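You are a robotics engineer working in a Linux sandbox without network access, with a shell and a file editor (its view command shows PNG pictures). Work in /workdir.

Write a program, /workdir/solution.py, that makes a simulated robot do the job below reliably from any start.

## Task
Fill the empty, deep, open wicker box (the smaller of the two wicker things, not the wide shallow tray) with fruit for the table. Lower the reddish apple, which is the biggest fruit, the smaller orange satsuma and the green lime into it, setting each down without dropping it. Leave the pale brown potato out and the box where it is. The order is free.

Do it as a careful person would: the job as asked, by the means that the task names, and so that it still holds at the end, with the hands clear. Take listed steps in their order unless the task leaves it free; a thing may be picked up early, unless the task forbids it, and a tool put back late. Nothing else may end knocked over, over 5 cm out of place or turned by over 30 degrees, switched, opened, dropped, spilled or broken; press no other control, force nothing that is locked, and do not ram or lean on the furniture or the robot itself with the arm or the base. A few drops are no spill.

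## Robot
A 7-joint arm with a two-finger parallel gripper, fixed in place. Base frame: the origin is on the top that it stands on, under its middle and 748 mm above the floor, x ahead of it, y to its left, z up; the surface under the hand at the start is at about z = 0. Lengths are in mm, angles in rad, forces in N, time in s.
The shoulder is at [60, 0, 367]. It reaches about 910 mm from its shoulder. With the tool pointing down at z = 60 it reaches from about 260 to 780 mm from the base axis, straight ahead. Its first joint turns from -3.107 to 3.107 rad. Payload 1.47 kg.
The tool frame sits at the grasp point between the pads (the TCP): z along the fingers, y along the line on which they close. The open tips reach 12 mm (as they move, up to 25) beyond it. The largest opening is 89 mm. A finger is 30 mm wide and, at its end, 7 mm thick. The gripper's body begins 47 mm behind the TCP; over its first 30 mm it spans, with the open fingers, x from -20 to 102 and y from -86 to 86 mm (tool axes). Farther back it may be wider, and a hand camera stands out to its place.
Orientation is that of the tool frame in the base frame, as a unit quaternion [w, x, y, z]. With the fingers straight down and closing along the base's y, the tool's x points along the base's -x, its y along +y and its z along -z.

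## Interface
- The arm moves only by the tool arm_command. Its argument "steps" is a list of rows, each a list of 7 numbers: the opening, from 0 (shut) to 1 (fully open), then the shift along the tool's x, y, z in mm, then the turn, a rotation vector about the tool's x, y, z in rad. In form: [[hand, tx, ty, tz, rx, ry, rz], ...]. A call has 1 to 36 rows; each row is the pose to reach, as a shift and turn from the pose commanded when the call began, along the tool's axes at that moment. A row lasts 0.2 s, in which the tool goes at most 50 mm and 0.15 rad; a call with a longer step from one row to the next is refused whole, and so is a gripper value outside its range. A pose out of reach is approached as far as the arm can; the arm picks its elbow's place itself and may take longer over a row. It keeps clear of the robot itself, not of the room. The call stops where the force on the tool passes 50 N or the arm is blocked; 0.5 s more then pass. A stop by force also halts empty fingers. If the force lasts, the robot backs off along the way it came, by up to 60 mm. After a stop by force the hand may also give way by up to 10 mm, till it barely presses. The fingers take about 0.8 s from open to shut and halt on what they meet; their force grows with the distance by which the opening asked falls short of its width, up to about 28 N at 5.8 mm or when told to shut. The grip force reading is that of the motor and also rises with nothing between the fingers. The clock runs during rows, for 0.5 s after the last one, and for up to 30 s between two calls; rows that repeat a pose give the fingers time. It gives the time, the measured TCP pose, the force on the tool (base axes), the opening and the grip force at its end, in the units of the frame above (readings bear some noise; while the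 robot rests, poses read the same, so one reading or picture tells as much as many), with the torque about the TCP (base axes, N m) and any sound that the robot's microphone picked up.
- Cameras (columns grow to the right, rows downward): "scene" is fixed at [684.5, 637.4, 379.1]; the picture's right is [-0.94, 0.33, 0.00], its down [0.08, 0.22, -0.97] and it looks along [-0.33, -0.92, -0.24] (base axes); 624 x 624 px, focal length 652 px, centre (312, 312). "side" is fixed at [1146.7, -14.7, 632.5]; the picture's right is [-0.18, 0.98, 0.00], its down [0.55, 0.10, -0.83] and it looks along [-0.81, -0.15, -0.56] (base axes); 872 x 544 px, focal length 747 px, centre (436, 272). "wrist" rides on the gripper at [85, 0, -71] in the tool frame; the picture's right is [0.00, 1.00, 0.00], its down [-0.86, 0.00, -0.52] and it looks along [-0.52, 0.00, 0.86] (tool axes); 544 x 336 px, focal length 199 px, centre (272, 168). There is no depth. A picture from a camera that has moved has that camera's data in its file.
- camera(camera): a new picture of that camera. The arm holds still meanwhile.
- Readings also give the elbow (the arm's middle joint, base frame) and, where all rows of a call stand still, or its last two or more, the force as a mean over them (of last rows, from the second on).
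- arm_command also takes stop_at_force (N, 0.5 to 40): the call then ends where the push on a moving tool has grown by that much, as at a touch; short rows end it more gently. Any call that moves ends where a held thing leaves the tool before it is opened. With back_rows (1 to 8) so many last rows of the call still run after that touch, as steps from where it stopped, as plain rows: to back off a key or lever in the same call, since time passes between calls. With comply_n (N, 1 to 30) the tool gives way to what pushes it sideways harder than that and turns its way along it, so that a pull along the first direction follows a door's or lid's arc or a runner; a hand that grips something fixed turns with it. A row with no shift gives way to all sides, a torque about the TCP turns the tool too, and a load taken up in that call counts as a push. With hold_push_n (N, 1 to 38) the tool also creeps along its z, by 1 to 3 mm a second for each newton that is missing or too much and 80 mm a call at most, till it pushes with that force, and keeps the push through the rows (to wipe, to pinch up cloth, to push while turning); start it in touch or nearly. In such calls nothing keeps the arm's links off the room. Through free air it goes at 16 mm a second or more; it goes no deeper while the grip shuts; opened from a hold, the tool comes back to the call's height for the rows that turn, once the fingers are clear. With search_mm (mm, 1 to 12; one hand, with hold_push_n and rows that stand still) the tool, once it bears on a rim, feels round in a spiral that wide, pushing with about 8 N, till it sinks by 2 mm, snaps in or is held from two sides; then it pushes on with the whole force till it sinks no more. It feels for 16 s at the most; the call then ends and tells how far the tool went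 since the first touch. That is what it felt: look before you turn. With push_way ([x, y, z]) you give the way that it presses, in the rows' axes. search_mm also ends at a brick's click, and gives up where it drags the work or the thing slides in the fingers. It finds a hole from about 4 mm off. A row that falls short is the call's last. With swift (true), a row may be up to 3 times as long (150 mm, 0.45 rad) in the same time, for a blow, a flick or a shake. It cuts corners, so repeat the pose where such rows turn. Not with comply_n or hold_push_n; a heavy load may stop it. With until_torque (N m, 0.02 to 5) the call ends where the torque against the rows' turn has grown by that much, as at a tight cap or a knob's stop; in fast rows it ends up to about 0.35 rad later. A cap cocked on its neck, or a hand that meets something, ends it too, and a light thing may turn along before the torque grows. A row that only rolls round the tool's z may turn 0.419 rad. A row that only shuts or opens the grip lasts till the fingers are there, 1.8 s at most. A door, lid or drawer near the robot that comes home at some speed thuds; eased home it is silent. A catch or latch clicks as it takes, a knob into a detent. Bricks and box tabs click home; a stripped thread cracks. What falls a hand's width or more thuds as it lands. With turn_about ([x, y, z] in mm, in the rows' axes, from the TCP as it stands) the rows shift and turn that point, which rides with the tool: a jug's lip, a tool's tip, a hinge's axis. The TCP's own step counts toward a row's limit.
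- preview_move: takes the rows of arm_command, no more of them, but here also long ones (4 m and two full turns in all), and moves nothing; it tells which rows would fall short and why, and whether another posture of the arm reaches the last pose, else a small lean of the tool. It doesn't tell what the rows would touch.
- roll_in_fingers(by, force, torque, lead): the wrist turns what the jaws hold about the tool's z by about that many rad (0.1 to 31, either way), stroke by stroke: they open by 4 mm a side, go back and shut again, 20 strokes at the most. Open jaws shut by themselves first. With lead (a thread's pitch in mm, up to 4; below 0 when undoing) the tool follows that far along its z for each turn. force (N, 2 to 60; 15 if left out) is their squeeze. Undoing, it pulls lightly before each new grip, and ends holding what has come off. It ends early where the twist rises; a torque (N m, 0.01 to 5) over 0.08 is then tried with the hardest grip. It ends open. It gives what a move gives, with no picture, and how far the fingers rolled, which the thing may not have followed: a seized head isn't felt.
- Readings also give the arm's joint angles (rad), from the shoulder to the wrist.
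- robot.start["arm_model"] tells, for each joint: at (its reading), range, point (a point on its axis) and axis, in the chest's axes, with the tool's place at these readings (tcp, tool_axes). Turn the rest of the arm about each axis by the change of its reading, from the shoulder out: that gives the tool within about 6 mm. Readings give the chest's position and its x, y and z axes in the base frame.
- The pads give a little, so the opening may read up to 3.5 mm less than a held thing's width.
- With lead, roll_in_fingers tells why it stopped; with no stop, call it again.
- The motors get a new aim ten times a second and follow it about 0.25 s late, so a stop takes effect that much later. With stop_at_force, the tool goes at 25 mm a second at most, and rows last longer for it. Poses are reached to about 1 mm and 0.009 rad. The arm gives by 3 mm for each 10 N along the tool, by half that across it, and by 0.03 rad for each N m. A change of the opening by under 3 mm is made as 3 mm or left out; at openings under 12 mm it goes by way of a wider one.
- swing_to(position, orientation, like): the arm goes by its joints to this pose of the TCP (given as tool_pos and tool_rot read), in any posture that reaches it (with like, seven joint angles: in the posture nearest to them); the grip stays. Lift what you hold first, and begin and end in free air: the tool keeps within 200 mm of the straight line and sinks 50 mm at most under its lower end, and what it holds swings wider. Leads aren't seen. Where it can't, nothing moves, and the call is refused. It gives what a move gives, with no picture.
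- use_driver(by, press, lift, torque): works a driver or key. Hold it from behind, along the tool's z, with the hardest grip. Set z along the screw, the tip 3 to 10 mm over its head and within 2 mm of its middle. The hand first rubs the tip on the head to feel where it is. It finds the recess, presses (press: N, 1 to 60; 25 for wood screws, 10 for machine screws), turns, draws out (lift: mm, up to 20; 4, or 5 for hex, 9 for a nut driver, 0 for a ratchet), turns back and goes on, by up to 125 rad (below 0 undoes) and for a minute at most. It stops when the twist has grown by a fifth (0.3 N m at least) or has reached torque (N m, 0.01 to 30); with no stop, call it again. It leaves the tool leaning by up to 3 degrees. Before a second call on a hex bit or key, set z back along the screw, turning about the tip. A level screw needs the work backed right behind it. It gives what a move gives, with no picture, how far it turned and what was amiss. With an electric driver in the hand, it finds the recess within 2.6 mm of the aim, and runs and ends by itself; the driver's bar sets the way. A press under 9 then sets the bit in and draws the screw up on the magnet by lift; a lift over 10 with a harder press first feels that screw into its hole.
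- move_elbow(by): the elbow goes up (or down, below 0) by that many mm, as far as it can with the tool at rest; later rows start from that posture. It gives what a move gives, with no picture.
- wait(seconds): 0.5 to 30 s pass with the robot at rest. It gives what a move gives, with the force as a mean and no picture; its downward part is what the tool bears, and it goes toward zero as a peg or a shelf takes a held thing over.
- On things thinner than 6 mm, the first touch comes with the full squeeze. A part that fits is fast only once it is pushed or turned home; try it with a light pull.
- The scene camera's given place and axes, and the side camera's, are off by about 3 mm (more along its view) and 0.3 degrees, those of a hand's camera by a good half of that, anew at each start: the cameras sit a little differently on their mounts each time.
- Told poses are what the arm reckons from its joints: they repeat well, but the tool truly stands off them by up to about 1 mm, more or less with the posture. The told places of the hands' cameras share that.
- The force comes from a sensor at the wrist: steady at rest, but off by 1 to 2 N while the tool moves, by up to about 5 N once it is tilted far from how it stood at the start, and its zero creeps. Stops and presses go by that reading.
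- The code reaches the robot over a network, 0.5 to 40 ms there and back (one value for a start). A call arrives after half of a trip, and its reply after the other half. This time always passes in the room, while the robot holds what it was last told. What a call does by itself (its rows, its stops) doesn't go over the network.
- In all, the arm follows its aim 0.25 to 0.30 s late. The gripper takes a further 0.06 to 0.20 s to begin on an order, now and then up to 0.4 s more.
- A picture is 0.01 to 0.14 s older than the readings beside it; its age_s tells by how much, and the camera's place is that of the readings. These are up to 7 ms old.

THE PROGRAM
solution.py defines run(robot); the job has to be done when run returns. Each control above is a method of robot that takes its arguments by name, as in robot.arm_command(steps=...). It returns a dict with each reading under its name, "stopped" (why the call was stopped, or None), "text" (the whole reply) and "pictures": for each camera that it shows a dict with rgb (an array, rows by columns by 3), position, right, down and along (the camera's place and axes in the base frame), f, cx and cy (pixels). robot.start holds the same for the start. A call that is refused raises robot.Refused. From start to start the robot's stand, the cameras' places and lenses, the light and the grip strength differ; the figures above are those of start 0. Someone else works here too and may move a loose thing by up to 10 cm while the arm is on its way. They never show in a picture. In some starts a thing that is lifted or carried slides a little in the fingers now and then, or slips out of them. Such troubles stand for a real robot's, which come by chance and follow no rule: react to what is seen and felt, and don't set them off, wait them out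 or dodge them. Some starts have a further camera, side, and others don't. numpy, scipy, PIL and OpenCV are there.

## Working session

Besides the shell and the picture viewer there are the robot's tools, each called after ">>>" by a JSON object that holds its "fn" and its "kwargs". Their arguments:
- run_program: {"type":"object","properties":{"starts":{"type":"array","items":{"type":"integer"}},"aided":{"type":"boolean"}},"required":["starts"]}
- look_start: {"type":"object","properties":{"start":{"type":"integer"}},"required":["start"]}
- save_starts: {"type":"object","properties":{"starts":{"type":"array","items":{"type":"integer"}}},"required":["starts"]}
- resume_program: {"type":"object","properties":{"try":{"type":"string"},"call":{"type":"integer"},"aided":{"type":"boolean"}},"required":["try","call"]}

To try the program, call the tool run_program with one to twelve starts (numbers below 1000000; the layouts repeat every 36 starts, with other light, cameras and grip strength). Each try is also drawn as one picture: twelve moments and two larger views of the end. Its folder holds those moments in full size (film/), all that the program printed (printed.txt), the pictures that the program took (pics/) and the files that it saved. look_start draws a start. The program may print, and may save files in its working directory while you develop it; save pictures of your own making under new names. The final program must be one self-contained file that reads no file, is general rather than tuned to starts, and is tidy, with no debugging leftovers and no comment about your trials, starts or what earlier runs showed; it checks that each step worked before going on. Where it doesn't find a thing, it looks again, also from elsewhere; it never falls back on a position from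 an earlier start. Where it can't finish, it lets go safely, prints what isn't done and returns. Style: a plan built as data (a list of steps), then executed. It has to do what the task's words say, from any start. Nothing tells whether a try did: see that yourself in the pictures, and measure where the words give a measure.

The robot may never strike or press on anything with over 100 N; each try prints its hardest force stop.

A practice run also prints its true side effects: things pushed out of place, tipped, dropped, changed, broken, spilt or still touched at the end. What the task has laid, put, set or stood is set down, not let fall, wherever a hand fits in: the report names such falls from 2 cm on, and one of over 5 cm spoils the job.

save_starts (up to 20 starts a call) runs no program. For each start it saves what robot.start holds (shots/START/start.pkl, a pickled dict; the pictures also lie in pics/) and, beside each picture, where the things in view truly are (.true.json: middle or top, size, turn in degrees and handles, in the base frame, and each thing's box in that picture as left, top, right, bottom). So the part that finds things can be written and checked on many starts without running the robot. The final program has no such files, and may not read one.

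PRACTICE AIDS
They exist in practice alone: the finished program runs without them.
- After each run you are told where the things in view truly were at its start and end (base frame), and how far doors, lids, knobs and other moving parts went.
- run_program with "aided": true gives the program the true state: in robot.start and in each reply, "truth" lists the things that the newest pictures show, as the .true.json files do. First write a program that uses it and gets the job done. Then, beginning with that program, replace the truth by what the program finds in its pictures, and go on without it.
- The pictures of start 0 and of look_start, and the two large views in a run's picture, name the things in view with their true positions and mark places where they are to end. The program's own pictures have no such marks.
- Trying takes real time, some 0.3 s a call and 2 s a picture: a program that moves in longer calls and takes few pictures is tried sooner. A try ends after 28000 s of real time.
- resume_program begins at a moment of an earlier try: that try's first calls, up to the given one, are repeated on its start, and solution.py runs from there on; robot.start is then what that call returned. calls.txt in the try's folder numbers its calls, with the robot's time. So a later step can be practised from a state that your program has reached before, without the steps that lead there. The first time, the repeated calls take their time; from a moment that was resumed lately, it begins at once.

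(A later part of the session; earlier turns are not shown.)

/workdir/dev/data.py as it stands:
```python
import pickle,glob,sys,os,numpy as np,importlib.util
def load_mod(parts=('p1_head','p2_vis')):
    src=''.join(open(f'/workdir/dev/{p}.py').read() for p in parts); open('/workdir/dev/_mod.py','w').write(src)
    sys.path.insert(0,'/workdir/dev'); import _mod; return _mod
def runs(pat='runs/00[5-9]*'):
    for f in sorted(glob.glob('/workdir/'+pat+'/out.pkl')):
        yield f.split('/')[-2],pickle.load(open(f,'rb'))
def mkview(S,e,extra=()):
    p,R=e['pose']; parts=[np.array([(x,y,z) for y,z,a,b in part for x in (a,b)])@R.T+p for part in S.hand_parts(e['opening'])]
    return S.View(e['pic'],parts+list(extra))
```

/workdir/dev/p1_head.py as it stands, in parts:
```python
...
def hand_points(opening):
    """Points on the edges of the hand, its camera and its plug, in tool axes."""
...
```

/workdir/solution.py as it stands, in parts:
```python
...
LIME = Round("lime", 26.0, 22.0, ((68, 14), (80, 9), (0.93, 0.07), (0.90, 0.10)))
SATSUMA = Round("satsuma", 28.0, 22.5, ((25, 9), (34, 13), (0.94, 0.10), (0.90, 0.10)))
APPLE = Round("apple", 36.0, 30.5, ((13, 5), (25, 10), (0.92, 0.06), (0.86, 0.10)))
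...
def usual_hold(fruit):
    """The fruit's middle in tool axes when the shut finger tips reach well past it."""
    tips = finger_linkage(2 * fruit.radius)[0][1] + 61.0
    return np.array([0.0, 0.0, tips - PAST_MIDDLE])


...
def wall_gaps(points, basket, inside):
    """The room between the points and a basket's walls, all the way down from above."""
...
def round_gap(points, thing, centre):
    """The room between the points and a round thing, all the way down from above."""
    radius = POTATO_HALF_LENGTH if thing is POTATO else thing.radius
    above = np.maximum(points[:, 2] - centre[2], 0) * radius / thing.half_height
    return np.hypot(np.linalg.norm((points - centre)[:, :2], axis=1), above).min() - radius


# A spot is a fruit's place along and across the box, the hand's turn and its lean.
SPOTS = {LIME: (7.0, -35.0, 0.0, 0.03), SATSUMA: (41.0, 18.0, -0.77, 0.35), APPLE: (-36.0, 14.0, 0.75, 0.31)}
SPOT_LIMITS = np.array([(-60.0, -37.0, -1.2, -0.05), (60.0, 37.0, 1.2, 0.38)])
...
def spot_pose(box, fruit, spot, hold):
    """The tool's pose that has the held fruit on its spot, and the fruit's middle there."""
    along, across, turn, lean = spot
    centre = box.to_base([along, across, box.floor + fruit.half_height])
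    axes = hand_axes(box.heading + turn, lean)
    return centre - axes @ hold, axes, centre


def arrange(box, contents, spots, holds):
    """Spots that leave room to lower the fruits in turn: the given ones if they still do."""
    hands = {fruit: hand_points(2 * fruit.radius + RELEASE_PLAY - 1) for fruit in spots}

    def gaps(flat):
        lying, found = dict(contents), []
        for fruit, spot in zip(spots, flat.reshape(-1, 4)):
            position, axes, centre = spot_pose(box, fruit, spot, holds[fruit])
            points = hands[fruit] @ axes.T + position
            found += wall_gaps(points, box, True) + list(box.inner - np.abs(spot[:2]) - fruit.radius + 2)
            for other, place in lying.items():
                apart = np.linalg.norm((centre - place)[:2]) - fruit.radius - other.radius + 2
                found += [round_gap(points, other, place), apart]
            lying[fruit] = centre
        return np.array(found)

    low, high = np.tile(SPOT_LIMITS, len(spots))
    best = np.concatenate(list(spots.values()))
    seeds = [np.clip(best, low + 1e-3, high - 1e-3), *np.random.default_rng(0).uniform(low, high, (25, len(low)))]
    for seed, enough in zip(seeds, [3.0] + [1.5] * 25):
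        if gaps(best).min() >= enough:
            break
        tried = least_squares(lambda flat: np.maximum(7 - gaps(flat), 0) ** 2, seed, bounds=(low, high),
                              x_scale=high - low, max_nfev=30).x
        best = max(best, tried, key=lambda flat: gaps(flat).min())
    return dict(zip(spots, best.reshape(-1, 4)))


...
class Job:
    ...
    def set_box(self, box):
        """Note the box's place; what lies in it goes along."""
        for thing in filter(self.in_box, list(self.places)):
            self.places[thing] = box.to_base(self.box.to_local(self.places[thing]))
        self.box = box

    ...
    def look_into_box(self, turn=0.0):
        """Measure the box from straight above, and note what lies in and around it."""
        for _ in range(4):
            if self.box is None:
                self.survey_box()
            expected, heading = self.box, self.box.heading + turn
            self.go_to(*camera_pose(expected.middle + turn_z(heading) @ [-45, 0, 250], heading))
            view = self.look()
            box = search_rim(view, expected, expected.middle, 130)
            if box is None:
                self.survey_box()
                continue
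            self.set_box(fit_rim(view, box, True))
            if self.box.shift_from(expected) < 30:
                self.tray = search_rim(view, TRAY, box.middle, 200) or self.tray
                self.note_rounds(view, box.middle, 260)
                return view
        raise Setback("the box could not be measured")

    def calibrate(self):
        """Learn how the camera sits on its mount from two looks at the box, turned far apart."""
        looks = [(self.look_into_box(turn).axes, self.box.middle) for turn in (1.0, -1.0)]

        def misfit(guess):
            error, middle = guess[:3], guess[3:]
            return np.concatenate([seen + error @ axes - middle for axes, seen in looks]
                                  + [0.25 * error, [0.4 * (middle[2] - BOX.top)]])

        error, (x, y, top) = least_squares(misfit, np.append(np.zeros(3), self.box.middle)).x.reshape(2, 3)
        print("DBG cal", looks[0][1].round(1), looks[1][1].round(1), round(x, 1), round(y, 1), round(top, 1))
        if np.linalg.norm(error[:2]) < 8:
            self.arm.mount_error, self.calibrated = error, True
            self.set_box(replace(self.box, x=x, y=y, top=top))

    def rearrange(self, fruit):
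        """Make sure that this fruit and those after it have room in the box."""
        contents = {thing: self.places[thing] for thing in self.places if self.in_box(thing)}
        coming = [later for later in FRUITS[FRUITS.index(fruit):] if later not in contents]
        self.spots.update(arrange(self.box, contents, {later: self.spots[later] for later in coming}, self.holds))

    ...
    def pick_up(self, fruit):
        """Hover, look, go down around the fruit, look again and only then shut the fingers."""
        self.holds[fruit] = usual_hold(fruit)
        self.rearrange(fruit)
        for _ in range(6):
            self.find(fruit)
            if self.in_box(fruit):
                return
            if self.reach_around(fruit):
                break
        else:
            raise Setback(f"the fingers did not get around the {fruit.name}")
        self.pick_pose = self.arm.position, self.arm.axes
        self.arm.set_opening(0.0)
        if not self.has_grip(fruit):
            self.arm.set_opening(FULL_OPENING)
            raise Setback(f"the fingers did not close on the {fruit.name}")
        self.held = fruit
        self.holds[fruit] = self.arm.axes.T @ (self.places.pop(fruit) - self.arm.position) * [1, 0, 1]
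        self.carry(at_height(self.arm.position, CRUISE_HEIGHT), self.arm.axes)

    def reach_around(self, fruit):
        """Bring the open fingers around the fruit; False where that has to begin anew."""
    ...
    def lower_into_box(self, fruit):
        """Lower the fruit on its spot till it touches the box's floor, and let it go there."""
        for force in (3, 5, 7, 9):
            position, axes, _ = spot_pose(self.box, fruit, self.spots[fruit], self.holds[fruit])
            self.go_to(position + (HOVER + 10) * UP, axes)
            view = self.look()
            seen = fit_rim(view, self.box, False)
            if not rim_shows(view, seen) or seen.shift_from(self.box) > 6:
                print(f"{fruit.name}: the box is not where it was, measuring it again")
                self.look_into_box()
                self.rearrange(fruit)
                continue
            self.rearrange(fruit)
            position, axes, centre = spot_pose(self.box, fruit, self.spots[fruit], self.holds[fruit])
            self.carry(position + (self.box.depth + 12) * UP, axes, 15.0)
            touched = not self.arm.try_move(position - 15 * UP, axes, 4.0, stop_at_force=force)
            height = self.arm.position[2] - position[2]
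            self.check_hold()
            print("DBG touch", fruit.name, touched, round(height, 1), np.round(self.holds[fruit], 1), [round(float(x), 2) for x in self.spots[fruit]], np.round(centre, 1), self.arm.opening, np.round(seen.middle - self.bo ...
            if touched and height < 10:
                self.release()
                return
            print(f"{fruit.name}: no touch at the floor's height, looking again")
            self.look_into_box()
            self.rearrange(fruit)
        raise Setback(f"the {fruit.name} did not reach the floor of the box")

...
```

>>> {"fn": "run_program", "kwargs": {"starts": [1,2,3,4,5,6,10,11]}}

```text
start 1: the program ran to its end; ended at 119 s after 61 calls; force stops 0; side effects: none; picture: runs/008_start1/film.png
truly, at the start (base frame, mm): apple middle [495.0, 0.0, 31.0], turned -135.0 degrees; napkin basket middle [622.0, -297.0, 56.0], turned -133.0 degrees; satsuma middle [355.0, -71.0, 22.0], turned -135.0 degrees; lime middle [296.0, -226.0, 22.0], turned -135.0 degrees; woven tray middle [552.0, -332.0, 31.0], turned -135.0 degrees
truly, at the end (base frame, mm): apple middle [656.0, -282.0, 47.0], turned -137.0 degrees; napkin basket middle [622.0, -297.0, 56.0], turned -133.0 degrees; satsuma middle [607.0, -335.0, 38.0], turned -125.0 degrees; lime middle [590.0, -277.0, 38.0], turned -132.0 degrees; woven tray middle [552.0, -332.0, 31.0], turned -135.0 degrees; coaster middle [481.0, -424.0, 52.0], turned -128.0 degrees; coaster middle [480.0, -425.0, 44.0], turned -133.0 degrees; coaster middle [480.0, -425.0, 36.0], turned -134.0 degrees; coaster middle [483.0, -422.0, 28.0], turned -132.0 degrees; coaster middle [482.0, -423.0, 20.0], turned -133.0 degrees; coaster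 middle [482.0, -423.0, 12.0], turned -130.0 degrees; pepper pot middle [834.0, -438.0, 39.0], turned -135.0 degrees; salt pot middle [884.0, -389.0, 39.0], turned -135.0 degrees
DBG cal [ 619.5 -299.3  104.9] [ 621.4 -294.9  104.9] 621.8 -297.7 103.5
DBG touch lime True -0.5 [1.7 0.  8.9] [7.0, -34.39, 0.0, 0.03] [ 591.9 -279.2   38.5] 49.0 [ 1.2 -0.9]
DBG touch satsuma True -2.1 [1.3 0.  9.7] [36.7, 15.91, -0.76, 0.35] [ 607.6 -336.    40.4] 53.0 [ 2.2 -0.7]
DBG touch apple True -0.2 [ 1.1 -0.   2.9] [-34.06, 15.13, 0.73, 0.33] [ 656.5 -282.8   47.8] 72.1 [ 1.  -0.8]
DBG [-0.9 -2.5  1.3] [ 621.  -298.4  103.6] -133.2 119.4
Done: all three fruits are in the box.

start 2: the program ran to its end; ended at 111 s after 57 calls; force stops 0; side effects: none; picture: runs/008_start2/film.png
truly, at the start (base frame, mm): apple middle [530.0, 35.0, 31.0], turned -135.0 degrees; napkin basket middle [658.0, -262.0, 56.0], turned -133.0 degrees; satsuma middle [391.0, -36.0, 22.0], turned -135.0 degrees; lime middle [332.0, -191.0, 22.0], turned -135.0 degrees
truly, at the end (base frame, mm): apple middle [689.0, -248.0, 47.0], turned -131.0 degrees; napkin basket middle [657.0, -261.0, 56.0], turned -133.0 degrees; satsuma middle [641.0, -296.0, 38.0], turned -140.0 degrees; lime middle [624.0, -240.0, 38.0], turned -130.0 degrees; woven tray middle [587.0, -297.0, 31.0], turned -135.0 degrees; coaster middle [516.0, -389.0, 52.0], turned -128.0 degrees; coaster middle [515.0, -390.0, 44.0], turned -133.0 degrees; coaster middle [516.0, -390.0, 36.0], turned -134.0 degrees; coaster middle [518.0, -387.0, 28.0], turned -132.0 degrees; coaster middle [517.0, -388.0, 20.0], turned -133.0 degrees; coaster middle [517.0, -388.0, 12.0], turned -130.0 degrees; pepper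 pot middle [870.0, -403.0, 39.0], turned -135.0 degrees; salt pot middle [919.0, -353.0, 39.0], turned -135.0 degrees
DBG cal [ 656.9 -263.6  105. ] [ 656.8 -261.3  104.7] 657.5 -262.4 103.5
DBG touch lime True -0.6 [3.3 0.  9. ] [7.0, -34.39, -0.0, 0.03] [ 627.6 -243.9   38.5] 48.5 [ 1.5 -1.3]
DBG touch satsuma True 1.0 [ 1.3 -0.   8.1] [36.7, 15.91, -0.76, 0.35] [ 642.2 -300.4   38.6] 52.5 [ 2.4 -0.8]
DBG touch apple True 2.9 [ 2.  -0.   2.8] [-33.82, 16.09, 0.74, 0.31] [ 691.6 -249.5   45.8] 71.6 [1.7 0.9]
DBG [-0.9 -0.9  1.3] [ 656.6 -262.4  103.7] -133.1 111.1
Done: all three fruits are in the box.

start 3: the program ran to its end; ended at 110 s after 57 calls; force stops 0; side effects: none; picture: runs/008_start3/film.png
truly, at the start (base frame, mm): apple middle [566.0, 71.0, 31.0], turned -135.0 degrees; napkin basket middle [693.0, -226.0, 56.0], turned -133.0 degrees; satsuma middle [426.0, 0.0, 22.0], turned -135.0 degrees; lime middle [367.0, -156.0, 22.0], turned -135.0 degrees; woven tray middle [622.0, -262.0, 31.0], turned -135.0 degrees; potato middle [205.0, -177.0, 24.0], turned -135.0 degrees; coaster middle [552.0, -354.0, 52.0], turned -128.0 degrees; coaster middle [551.0, -355.0, 44.0], turned -133.0 degrees; coaster middle [551.0, -354.0, 36.0], turned -134.0 degrees; coaster middle [554.0, -351.0, 28.0], turned -132.0 degrees; coaster middle [553.0, -352.0, 20.0], turned -133.0 degrees; coaster middle [553.0, -352.0, 12.0], turned -130.0 degrees
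truly, at the end (base frame, mm): apple middle [724.0, -209.0, 47.0], turned -135.0 degrees; napkin basket middle [692.0, -225.0, 56.0], turned -133.0 degrees; satsuma middle [676.0, -260.0, 38.0], turned -135.0 degrees; lime middle [659.0, -204.0, 38.0], turned -138.0 degrees; woven tray middle [622.0, -262.0, 31.0], turned -135.0 degrees; coaster middle [552.0, -354.0, 52.0], turned -128.0 degrees; coaster middle [551.0, -355.0, 44.0], turned -133.0 degrees; coaster middle [551.0, -354.0, 36.0], turned -134.0 degrees; coaster middle [554.0, -351.0, 28.0], turned -132.0 degrees; coaster middle [553.0, -352.0, 20.0], turned -133.0 degrees; coaster middle [553.0, -352.0, 12.0], turned -130.0 degrees; pepper pot middle [905.0, -368.0, 39.0], turned -135.0 degrees; salt pot middle [955.0, -318.0, 39.0], turned -135.0 degrees
DBG cal [ 693.  -227.9  102.6] [ 690.  -226.2  102.1] 692.0 -226.1 102.8
DBG touch lime True -0.8 [ 3.   0.  10.2] [7.0, -34.39, -0.0, 0.03] [ 662.1 -207.8   37.8] 46.8 [2.6 0.3]
DBG touch satsuma True 0.2 [1.2 0.  9.5] [36.7, 15.91, -0.76, 0.35] [ 677.3 -263.    38.4] 50.8 [ 1.3 -1.4]
DBG touch apple True -1.8 [-0.6  0.   7.3] [-34.06, 15.13, 0.73, 0.33] [ 724.5 -210.9   46.2] 72.0 [3.2 0.3]
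DBG [-1.9  0.5 -0.5] [ 692.  -224.5  104.6] -133.1 110.3
Done: all three fruits are in the box.

start 4: the program ran to its end; ended at 122 s after 61 calls; force stops 0; side effects: none; picture: runs/008_start4/film.png
truly, at the start (base frame, mm): apple middle [495.0, 0.0, 31.0], turned -135.0 degrees; napkin basket middle [622.0, -297.0, 56.0], turned -133.0 degrees; satsuma middle [355.0, -71.0, 22.0], turned -135.0 degrees; lime middle [296.0, -226.0, 22.0], turned -135.0 degrees; coaster middle [481.0, -424.0, 52.0], turned -128.0 degrees; coaster middle [480.0, -425.0, 44.0], turned -133.0 degrees; coaster middle [480.0, -425.0, 36.0], turned -134.0 degrees; coaster middle [483.0, -422.0, 28.0], turned -132.0 degrees; coaster middle [482.0, -423.0, 20.0], turned -133.0 degrees; coaster middle [482.0, -423.0, 12.0], turned -130.0 degrees; woven tray middle [552.0, -332.0, 31.0], turned -135.0 degrees; potato middle [134.0, -247.0, 24.0], turned -135.0 degrees
truly, at the end (base frame, mm): apple middle [654.0, -282.0, 47.0], turned -137.0 degrees; napkin basket middle [622.0, -297.0, 56.0], turned -133.0 degrees; satsuma middle [607.0, -333.0, 38.0], turned -125.0 degrees; lime middle [589.0, -276.0, 38.0], turned -131.0 degrees; woven tray middle [552.0, -332.0, 31.0], turned -135.0 degrees; coaster middle [481.0, -424.0, 52.0], turned -128.0 degrees; coaster middle [480.0, -425.0, 44.0], turned -133.0 degrees; coaster middle [480.0, -425.0, 36.0], turned -134.0 degrees; coaster middle [483.0, -422.0, 28.0], turned -132.0 degrees; coaster middle [482.0, -423.0, 20.0], turned -133.0 degrees; coaster middle [482.0, -423.0, 12.0], turned -130.0 degrees; pepper pot middle [834.0, -438.0, 39.0], turned -135.0 degrees; salt pot middle [884.0,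 -389.0, 39.0], turned -135.0 degrees
DBG cal [ 622.9 -296.3  107. ] [ 622.7 -300.1  107.5] 621.6 -298.2 104.2
DBG touch lime True -1.4 [2.4 0.  9. ] [7.0, -34.39, -0.0, 0.03] [ 591.6 -279.9   39.2] 48.4 [ 0.8 -0.9]
DBG touch satsuma True -0.9 [ 0.9 -0.   7.9] [36.7, 15.91, -0.76, 0.35] [ 607.9 -335.9   40.6] 52.8 [ 1.  -1.1]
DBG touch apple True -2.5 [-0.1  0.   6.3] [-34.06, 15.13, 0.73, 0.33] [ 655.4 -282.7   47.7] 71.9 [ 2.3 -1.7]
DBG [1.4 1.7 3. ] [ 621.3 -297.9  104.8] -133.1 121.6
Done: all three fruits are in the box.

start 5: the program ran to its end; ended at 113 s after 57 calls; force stops 0; side effects: none; picture: runs/008_start5/film.png
truly, at the start (base frame, mm): apple middle [530.0, 35.0, 31.0], turned -135.0 degrees; napkin basket middle [658.0, -262.0, 56.0], turned -133.0 degrees; satsuma middle [391.0, -36.0, 22.0], turned -135.0 degrees; lime middle [332.0, -191.0, 22.0], turned -135.0 degrees
truly, at the end (base frame, mm): apple middle [689.0, -246.0, 47.0], turned -131.0 degrees; napkin basket middle [657.0, -261.0, 56.0], turned -133.0 degrees; satsuma middle [643.0, -295.0, 38.0], turned -140.0 degrees; lime middle [624.0, -240.0, 38.0], turned -131.0 degrees; woven tray middle [587.0, -297.0, 31.0], turned -135.0 degrees; coaster middle [516.0, -389.0, 52.0], turned -128.0 degrees; coaster middle [515.0, -390.0, 44.0], turned -133.0 degrees; coaster middle [516.0, -390.0, 36.0], turned -134.0 degrees; coaster middle [518.0, -387.0, 28.0], turned -132.0 degrees; coaster middle [517.0, -388.0, 20.0], turned -133.0 degrees; coaster middle [517.0, -388.0, 12.0], turned -130.0 degrees; pepper pot middle [870.0, -403.0, 39.0], turned -135.0 degrees; salt pot middle [919.0, -353.0, 39.0], turned -135.0 degrees
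DBG cal [ 656.4 -260.9  107.3] [ 656.7 -261.1  106.7] 656.5 -261.1 104.1
DBG touch lime True 0.1 [ 2.3 -0.   8. ] [7.0, -34.39, -0.0, 0.03] [ 626.6 -242.7   39.1] 48.9 [ 1.7 -1.4]
DBG touch satsuma True -0.5 [1.8 0.  7.8] [36.7, 15.91, -0.76, 0.35] [ 642.2 -298.6   40.1] 53.3 [ 1.2 -1.5]
DBG touch apple True 0.6 [ 0.6 -0.   3. ] [-34.06, 15.13, 0.73, 0.33] [ 690.2 -246.2   47.9] 71.5 [ 2.2 -0.3]
DBG [ 0.2 -0.1  2.8] [ 656.  -260.3  104.7] -133.2 112.9
Done: all three fruits are in the box.

start 6: the program ran to its end; ended at 108 s after 57 calls; force stops 0; side effects: none; picture: runs/008_start6/film.png
truly, at the start (base frame, mm): apple middle [566.0, 71.0, 31.0], turned -135.0 degrees; napkin basket middle [693.0, -226.0, 56.0], turned -133.0 degrees; satsuma middle [426.0, 0.0, 22.0], turned -135.0 degrees; lime middle [367.0, -156.0, 22.0], turned -135.0 degrees; coaster middle [552.0, -354.0, 52.0], turned -128.0 degrees; coaster middle [550.0, -355.0, 44.0], turned -133.0 degrees; coaster middle [551.0, -354.0, 36.0], turned -134.0 degrees; coaster middle [554.0, -351.0, 28.0], turned -132.0 degrees; potato middle [205.0, -177.0, 24.0], turned -135.0 degrees; coaster middle [553.0, -352.0, 20.0], turned -133.0 degrees; coaster middle [553.0, -352.0, 12.0], turned -130.0 degrees; woven tray middle [622.0, -262.0, 31.0], turned -135.0 degrees
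truly, at the end (base frame, mm): apple middle [727.0, -211.0, 47.0], turned -134.0 degrees; napkin basket middle [693.0, -226.0, 56.0], turned -133.0 degrees; satsuma middle [679.0, -262.0, 38.0], turned -135.0 degrees; lime middle [661.0, -205.0, 38.0], turned -138.0 degrees; woven tray middle [622.0, -262.0, 31.0], turned -135.0 degrees; coaster middle [552.0, -354.0, 52.0], turned -128.0 degrees; coaster middle [550.0, -355.0, 44.0], turned -133.0 degrees; coaster middle [551.0, -354.0, 36.0], turned -134.0 degrees; coaster middle [554.0, -351.0, 28.0], turned -132.0 degrees; coaster middle [553.0, -352.0, 20.0], turned -133.0 degrees; coaster middle [553.0, -353.0, 12.0], turned -130.0 degrees; pepper pot middle [905.0, -368.0, 39.0], turned -135.0 degrees; salt pot middle [955.0, -318.0, 39.0], turned -135.0 degrees
DBG cal [ 695.8 -226.1  111.3] [ 691.7 -227.2  111.2] 693.4 -225.4 105.3
DBG touch lime True -2.1 [1.7 0.  9. ] [7.0, -34.39, 0.0, 0.03] [ 663.4 -207.1   40.3] 49.1 [ 1.6 -1.4]
DBG touch satsuma True -0.2 [ 1.1 -0.   6.9] [36.7, 15.91, -0.76, 0.35] [ 679.5 -263.2   40.6] 52.9 [ 0.8 -1.4]
DBG touch apple True -0.8 [0.3 0.  3.1] [-34.48, 15.26, 0.74, 0.31] [ 727.6 -210.2   48.9] 72.1 [ 2.1 -0.2]
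DBG [-1.3  2.   5.8] [ 693.2 -225.6  105.3] -133.2 108.3
Done: all three fruits are in the box.

start 10: the program ran to its end; ended at 122 s after 61 calls; force stops 0; side effects: none; picture: runs/008_start10/film.png
truly, at the start (base frame, mm): apple middle [495.0, 0.0, 31.0], turned -135.0 degrees; napkin basket middle [622.0, -297.0, 56.0], turned -133.0 degrees; satsuma middle [355.0, -71.0, 22.0], turned -135.0 degrees; lime middle [296.0, -227.0, 22.0], turned -135.0 degrees
truly, at the end (base frame, mm): apple middle [656.0, -284.0, 47.0], turned -136.0 degrees; napkin basket middle [622.0, -297.0, 56.0], turned -133.0 degrees; satsuma middle [607.0, -334.0, 38.0], turned -124.0 degrees; lime middle [590.0, -277.0, 38.0], turned -131.0 degrees; woven tray middle [552.0, -332.0, 31.0], turned -135.0 degrees; coaster middle [481.0, -424.0, 52.0], turned -128.0 degrees; coaster middle [480.0, -425.0, 44.0], turned -133.0 degrees; coaster middle [480.0, -425.0, 36.0], turned -134.0 degrees; coaster middle [483.0, -422.0, 28.0], turned -132.0 degrees; coaster middle [482.0, -423.0, 20.0], turned -133.0 degrees; coaster middle [482.0, -423.0, 12.0], turned -130.0 degrees; pepper pot middle [834.0, -438.0, 39.0], turned -135.0 degrees; salt pot middle [884.0, -389.0, 39.0], turned -135.0 degrees
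DBG cal [ 624.2 -298.9  103.8] [ 620.9 -298.7  102.6] 622.6 -297.8 103.1
DBG touch lime True -0.5 [1.2 0.  9.5] [7.0, -34.39, 0.0, 0.03] [ 592.6 -279.7   38.1] 48.0 [0.9 0.9]
DBG touch satsuma True -0.9 [0.4 0.  9.5] [36.7, 15.91, -0.76, 0.35] [ 609.3 -335.2   38.3] 52.8 [ 1.2 -0.9]
DBG touch apple True -0.2 [0.3 0.  4.1] [-34.06, 15.13, 0.73, 0.33] [ 657.2 -282.8   46.8] 72.0 [ 0.6 -0.7]
DBG [-1.5  1.2  0.1] [ 622.4 -297.6  103.8] -132.9 122.1
Done: all three fruits are in the box.

start 11: the program ran to its end; ended at 109 s after 57 calls; force stops 0; side effects: none; picture: runs/008_start11/film.png
truly, at the start (base frame, mm): apple middle [530.0, 35.0, 31.0], turned -135.0 degrees; napkin basket middle [658.0, -262.0, 56.0], turned -133.0 degrees; satsuma middle [391.0, -36.0, 22.0], turned -135.0 degrees; lime middle [332.0, -191.0, 22.0], turned -135.0 degrees; potato middle [170.0, -212.0, 24.0], turned -135.0 degrees; coaster middle [516.0, -389.0, 52.0], turned -128.0 degrees; coaster middle [515.0, -390.0, 44.0], turned -133.0 degrees; coaster middle [516.0, -390.0, 36.0], turned -134.0 degrees; coaster middle [518.0, -387.0, 28.0], turned -132.0 degrees; coaster middle [517.0, -388.0, 20.0], turned -133.0 degrees; coaster middle [517.0, -388.0, 12.0], turned -130.0 degrees; woven tray middle [587.0, -297.0, 31.0], turned -135.0 degrees
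truly, at the end (base frame, mm): apple middle [689.0, -246.0, 47.0], turned -131.0 degrees; napkin basket middle [656.0, -260.0, 56.0], turned -133.0 degrees; satsuma middle [642.0, -293.0, 38.0], turned -138.0 degrees; lime middle [624.0, -239.0, 38.0], turned -131.0 degrees; woven tray middle [587.0, -297.0, 31.0], turned -135.0 degrees; coaster middle [516.0, -389.0, 52.0], turned -128.0 degrees; coaster middle [515.0, -390.0, 44.0], turned -133.0 degrees; coaster middle [516.0, -390.0, 36.0], turned -134.0 degrees; coaster middle [518.0, -387.0, 28.0], turned -132.0 degrees; coaster middle [517.0, -388.0, 20.0], turned -133.0 degrees; coaster middle [517.0, -388.0, 12.0], turned -130.0 degrees; pepper pot middle [870.0, -403.0, 39.0], turned -135.0 degrees; salt pot middle [919.0, -353.0, 39.0], turned -135.0 degrees
DBG cal [ 656.6 -259.7   99.2] [ 658.9 -260.6   99.4] 657.5 -260.8 102.0
DBG touch lime True 1.0 [2.  0.  9.1] [7.0, -34.39, 0.0, 0.03] [ 627.6 -242.5   37. ] 48.4 [ 0.4 -1. ]
DBG touch satsuma True 0.9 [ 0.9 -0.   8.9] [36.7, 15.91, -0.76, 0.35] [ 642.6 -297.7   37.5] 52.4 [ 0.7 -1.6]
DBG touch apple True 1.7 [ 1.4 -0.   3.2] [-34.06, 15.13, 0.73, 0.33] [ 691.4 -246.2   45.5] 71.6 [0.9 0.1]
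DBG [ 1.3 -0.5 -2.6] [ 656.6 -260.4  102.2] -132.9 109.3
Done: all three fruits are in the box.
```

View /workdir/runs/008_start11/film.png

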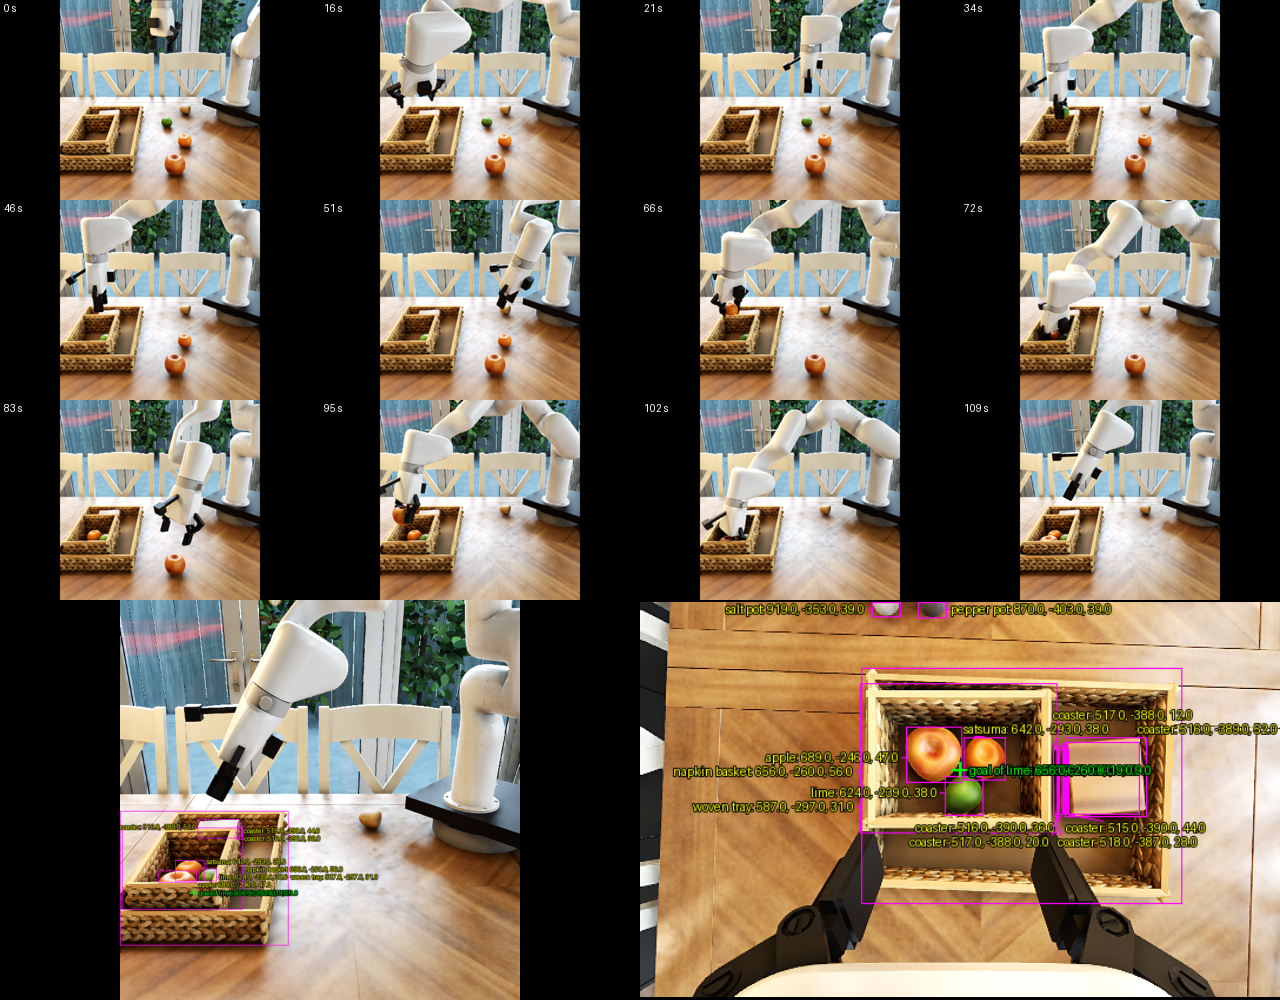

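```bash
cd /workdir; cut -c1-170 runs/008_start11/calls.txt | head -70; ls runs/008_start11 runs/008_start11/pics | head -50
```

```text
1 3.4 s swing_to
2 3.4 s camera
3 9.7 s swing_to
4 9.7 s camera
5 15.8 s swing_to
6 15.8 s camera
7 20.9 s swing_to
8 21.8 s arm_command
9 21.9 s camera
10 23.2 s arm_command
11 27.1 s arm_command
12 27.1 s camera
13 29.2 s arm_command
14 31.1 s arm_command
15 34.0 s arm_command
16 34.0 s camera
17 35.0 s arm_command
18 41.0 s arm_command
19 42.3 s arm_command
20 44.0 s arm_command
21 46.1 s arm_command
22 47.6 s swing_to
23 47.6 s camera
24 51.3 s swing_to
25 52.2 s arm_command
26 52.2 s camera
27 53.5 s arm_command
28 57.6 s arm_command
29 57.6 s camera
30 60.1 s arm_command
31 62.0 s arm_command
32 65.6 s arm_command
33 65.6 s camera
34 66.6 s arm_command
35 72.4 s arm_command
36 73.7 s arm_command
37 75.5 s arm_command
38 77.6 s arm_command
39 79.0 s swing_to
40 79.0 s camera
41 82.3 s swing_to
42 83.2 s arm_command
43 83.3 s camera
44 84.3 s arm_command
45 88.4 s arm_command
46 88.4 s camera
47 90.2 s arm_command
48 92.2 s arm_command
49 95.3 s arm_command
50 95.3 s camera
51 96.3 s arm_command
52 102.1 s arm_command
53 103.4 s arm_command
54 104.9 s arm_command
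55 107.2 s arm_command
56 109.3 s swing_to
57 109.3 s camera
runs/008_start11:
calls.txt
film
film.png
pics
printed.txt
solution.py

runs/008_start11/pics:
000_scene.json
000_scene.png
000_side.json
000_side.png
000_wrist.json
000_wrist.png
002_wrist.json
002_wrist.png
005_wrist.json
005_wrist.png
008_wrist.json
008_wrist.png
012_wrist.json
012_wrist.png
016_wrist.json
016_wrist.png
021_wrist.json
021_wrist.png
030_wrist.json
030_wrist.png
034_wrist.json
034_wrist.png
038_wrist.json
038_wrist.png
043_wrist.json
043_wrist.png
052_wrist.json
052_wrist.png
056_wrist.json
056_wrist.png
060_wrist.json
060_wrist.png
065_wrist.json
065_wrist.png
074_wrist.json
074_wrist.png
```

```bash
cd /workdir/dev; cat > t17.py <<'E'
from t13 import *
from scipy.optimize import minimize
np.set_printoptions(suppress=True,linewidth=200)
box=replace(S.BOX,yaw=0.)
holds={f:S.usual_hold(f) for f in S.FRUITS}; spots=S.SPOTS
hands={f:S.hand_points(2*f.radius+7) for f in spots}
def gaps(flat,wf,ap,show=False):
    lying,found={},[]
    for fruit,spot in zip(spots,flat.reshape(-1,4)):
        position,axes,centre=S.spot_pose(box,fruit,spot,holds[fruit]); points=hands[fruit]@axes.T+position
        g=S.wall_gaps(points,box,True)+list(box.inner-np.abs(spot[:2])-fruit.radius+wf)
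        for other,place in lying.items():
            g+=[S.round_gap(points,other,place),np.linalg.norm((centre-place)[:2])-fruit.radius-other.radius+ap]
        if show: print('  ',fruit.name,spot.round(2),np.round(g,1))
        found+=g; lying[fruit]=centre
    return np.array(found)
x0=np.concatenate(list(spots.values())); gaps(x0,0,0,True)
low,high=np.tile(S.SPOT_LIMITS,3); sc=np.tile([1,1,50,50],3)
for wf,ap in((0,2),(-2,2),(-2,0),(-3,2)):
    r=minimize(lambda X:-10*X[12],np.r_[x0*sc,0],method='SLSQP',bounds=list(zip(low*sc,high*sc))+[(-30,30)],constraints=dict(type='ineq',fun=lambda X:gaps(X[:12]/sc,wf,ap)-X[12]),options=dict(maxiter=200,eps=.05))
    print(wf,ap,r.x[12].round(1)); gaps(r.x[:12]/sc,0,0,True)
E
python t17.py
```

```text
   lime [  7.   -35.     0.     0.03] [18.7  4.7  4.5 13.4 55.5  2.5]
   satsuma [41.   18.   -0.77  0.35] [53.3  1.8  6.8  1.8 19.5 17.5 21.9  9. ]
   apple [-36.    14.     0.75   0.31] [ 3.  45.2  3.5  4.4 16.5 13.5 36.8  3.2  9.4 13.1]
0 2 4.1
   lime [  7.64 -33.42  -0.     0.03] [19.4  4.1  5.9 13.5 54.9  4.1]
   satsuma [39.72 17.03 -0.77  0.38] [50.   4.1  4.1  4.1 20.8 18.5 18.9  5.8]
   apple [-34.66  14.72   0.75   0.31] [ 4.1 43.6  4.1  4.1 17.8 12.8 36.2  2.1  7.8 10.4]
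-2 2 3.8
   lime [  7.97 -31.74  -0.     0.03] [19.7  3.8  7.6 13.5 54.5  5.8]
   satsuma [40.18 17.22 -0.77  0.38] [50.4  3.8  4.3  3.8 20.3 18.3 18.6  4.6]
   apple [-35.53  14.89   0.75   0.32] [ 3.8 44.4  3.8  3.8 17.  12.6 36.9  1.8  9.1 11.7]
-2 0 3.3
   lime [  8.4  -32.16  -0.     0.03] [20.1  3.3  7.1 13.6 54.1  5.3]
   satsuma [40.39 17.41 -0.77  0.37] [51.   3.3  5.   3.3 20.1 18.1 18.6  5. ]
   apple [-36.69  15.12   0.76   0.33] [ 3.3 45.5  3.3  3.3 15.8 12.4 37.9  3.3 10.5 13.1]
-3 2 3.6
   lime [  8.12 -30.89  -0.     0.03] [19.8  3.6  8.4 13.5 54.4  6.6]
   satsuma [40.27 17.29 -0.77  0.38] [50.6  3.6  4.5  3.6 20.2 18.2 18.3  3.9]
   apple [-35.95  14.98   0.75   0.32] [ 3.6 44.8  3.6  3.6 16.6 12.5 36.2  1.6  9.6 12.2]
```

```bash
cd /workdir; python - <<'E'
s=open('solution.py').read()
s=s.replace("SPOTS = {LIME: (7.0, -35.0, 0.0, 0.03), SATSUMA: (41.0, 18.0, -0.77, 0.35), APPLE: (-36.0, 14.0, 0.75, 0.31)}","SPOTS = {LIME: (8.0, -32.0, 0.0, 0.03), SATSUMA: (40.0, 17.0, -0.77, 0.37), APPLE: (-35.5, 15.0, 0.75, 0.32)}")
s=s.replace("list(box.inner - np.abs(spot[:2]) - fruit.radius + 2)","list(box.inner - np.abs(spot[:2]) - fruit.radius - 2)")
s=s.replace("- fruit.radius - other.radius + 2","- fruit.radius - other.radius + 3")
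s=s.replace("[3.0] + [1.5] * 25","[2.5] + [0.0] * 25")
s=s.replace('''                continue
            self.rearrange(fruit)
            position, axes, centre''','''                continue
            self.set_box(seen)
            self.rearrange(fruit)
            position, axes, centre''')
s=s.replace(", np.round(seen.middle - self.box.middle, 1)[:2])",")")
s=s.replace('''        print("DBG cal", looks[0][1].round(1), looks[1][1].round(1), round(x, 1), round(y, 1), round(top, 1))\n''','')
s=s.replace('''            if self.reach_around(fruit):
                break
''','''            if self.reach_around(fruit):
                break
            print(f"{fruit.name}: not between the fingers yet, reaching again")
''')
open('solution.py','w').write(s)
E
```

```text
(no output)
```

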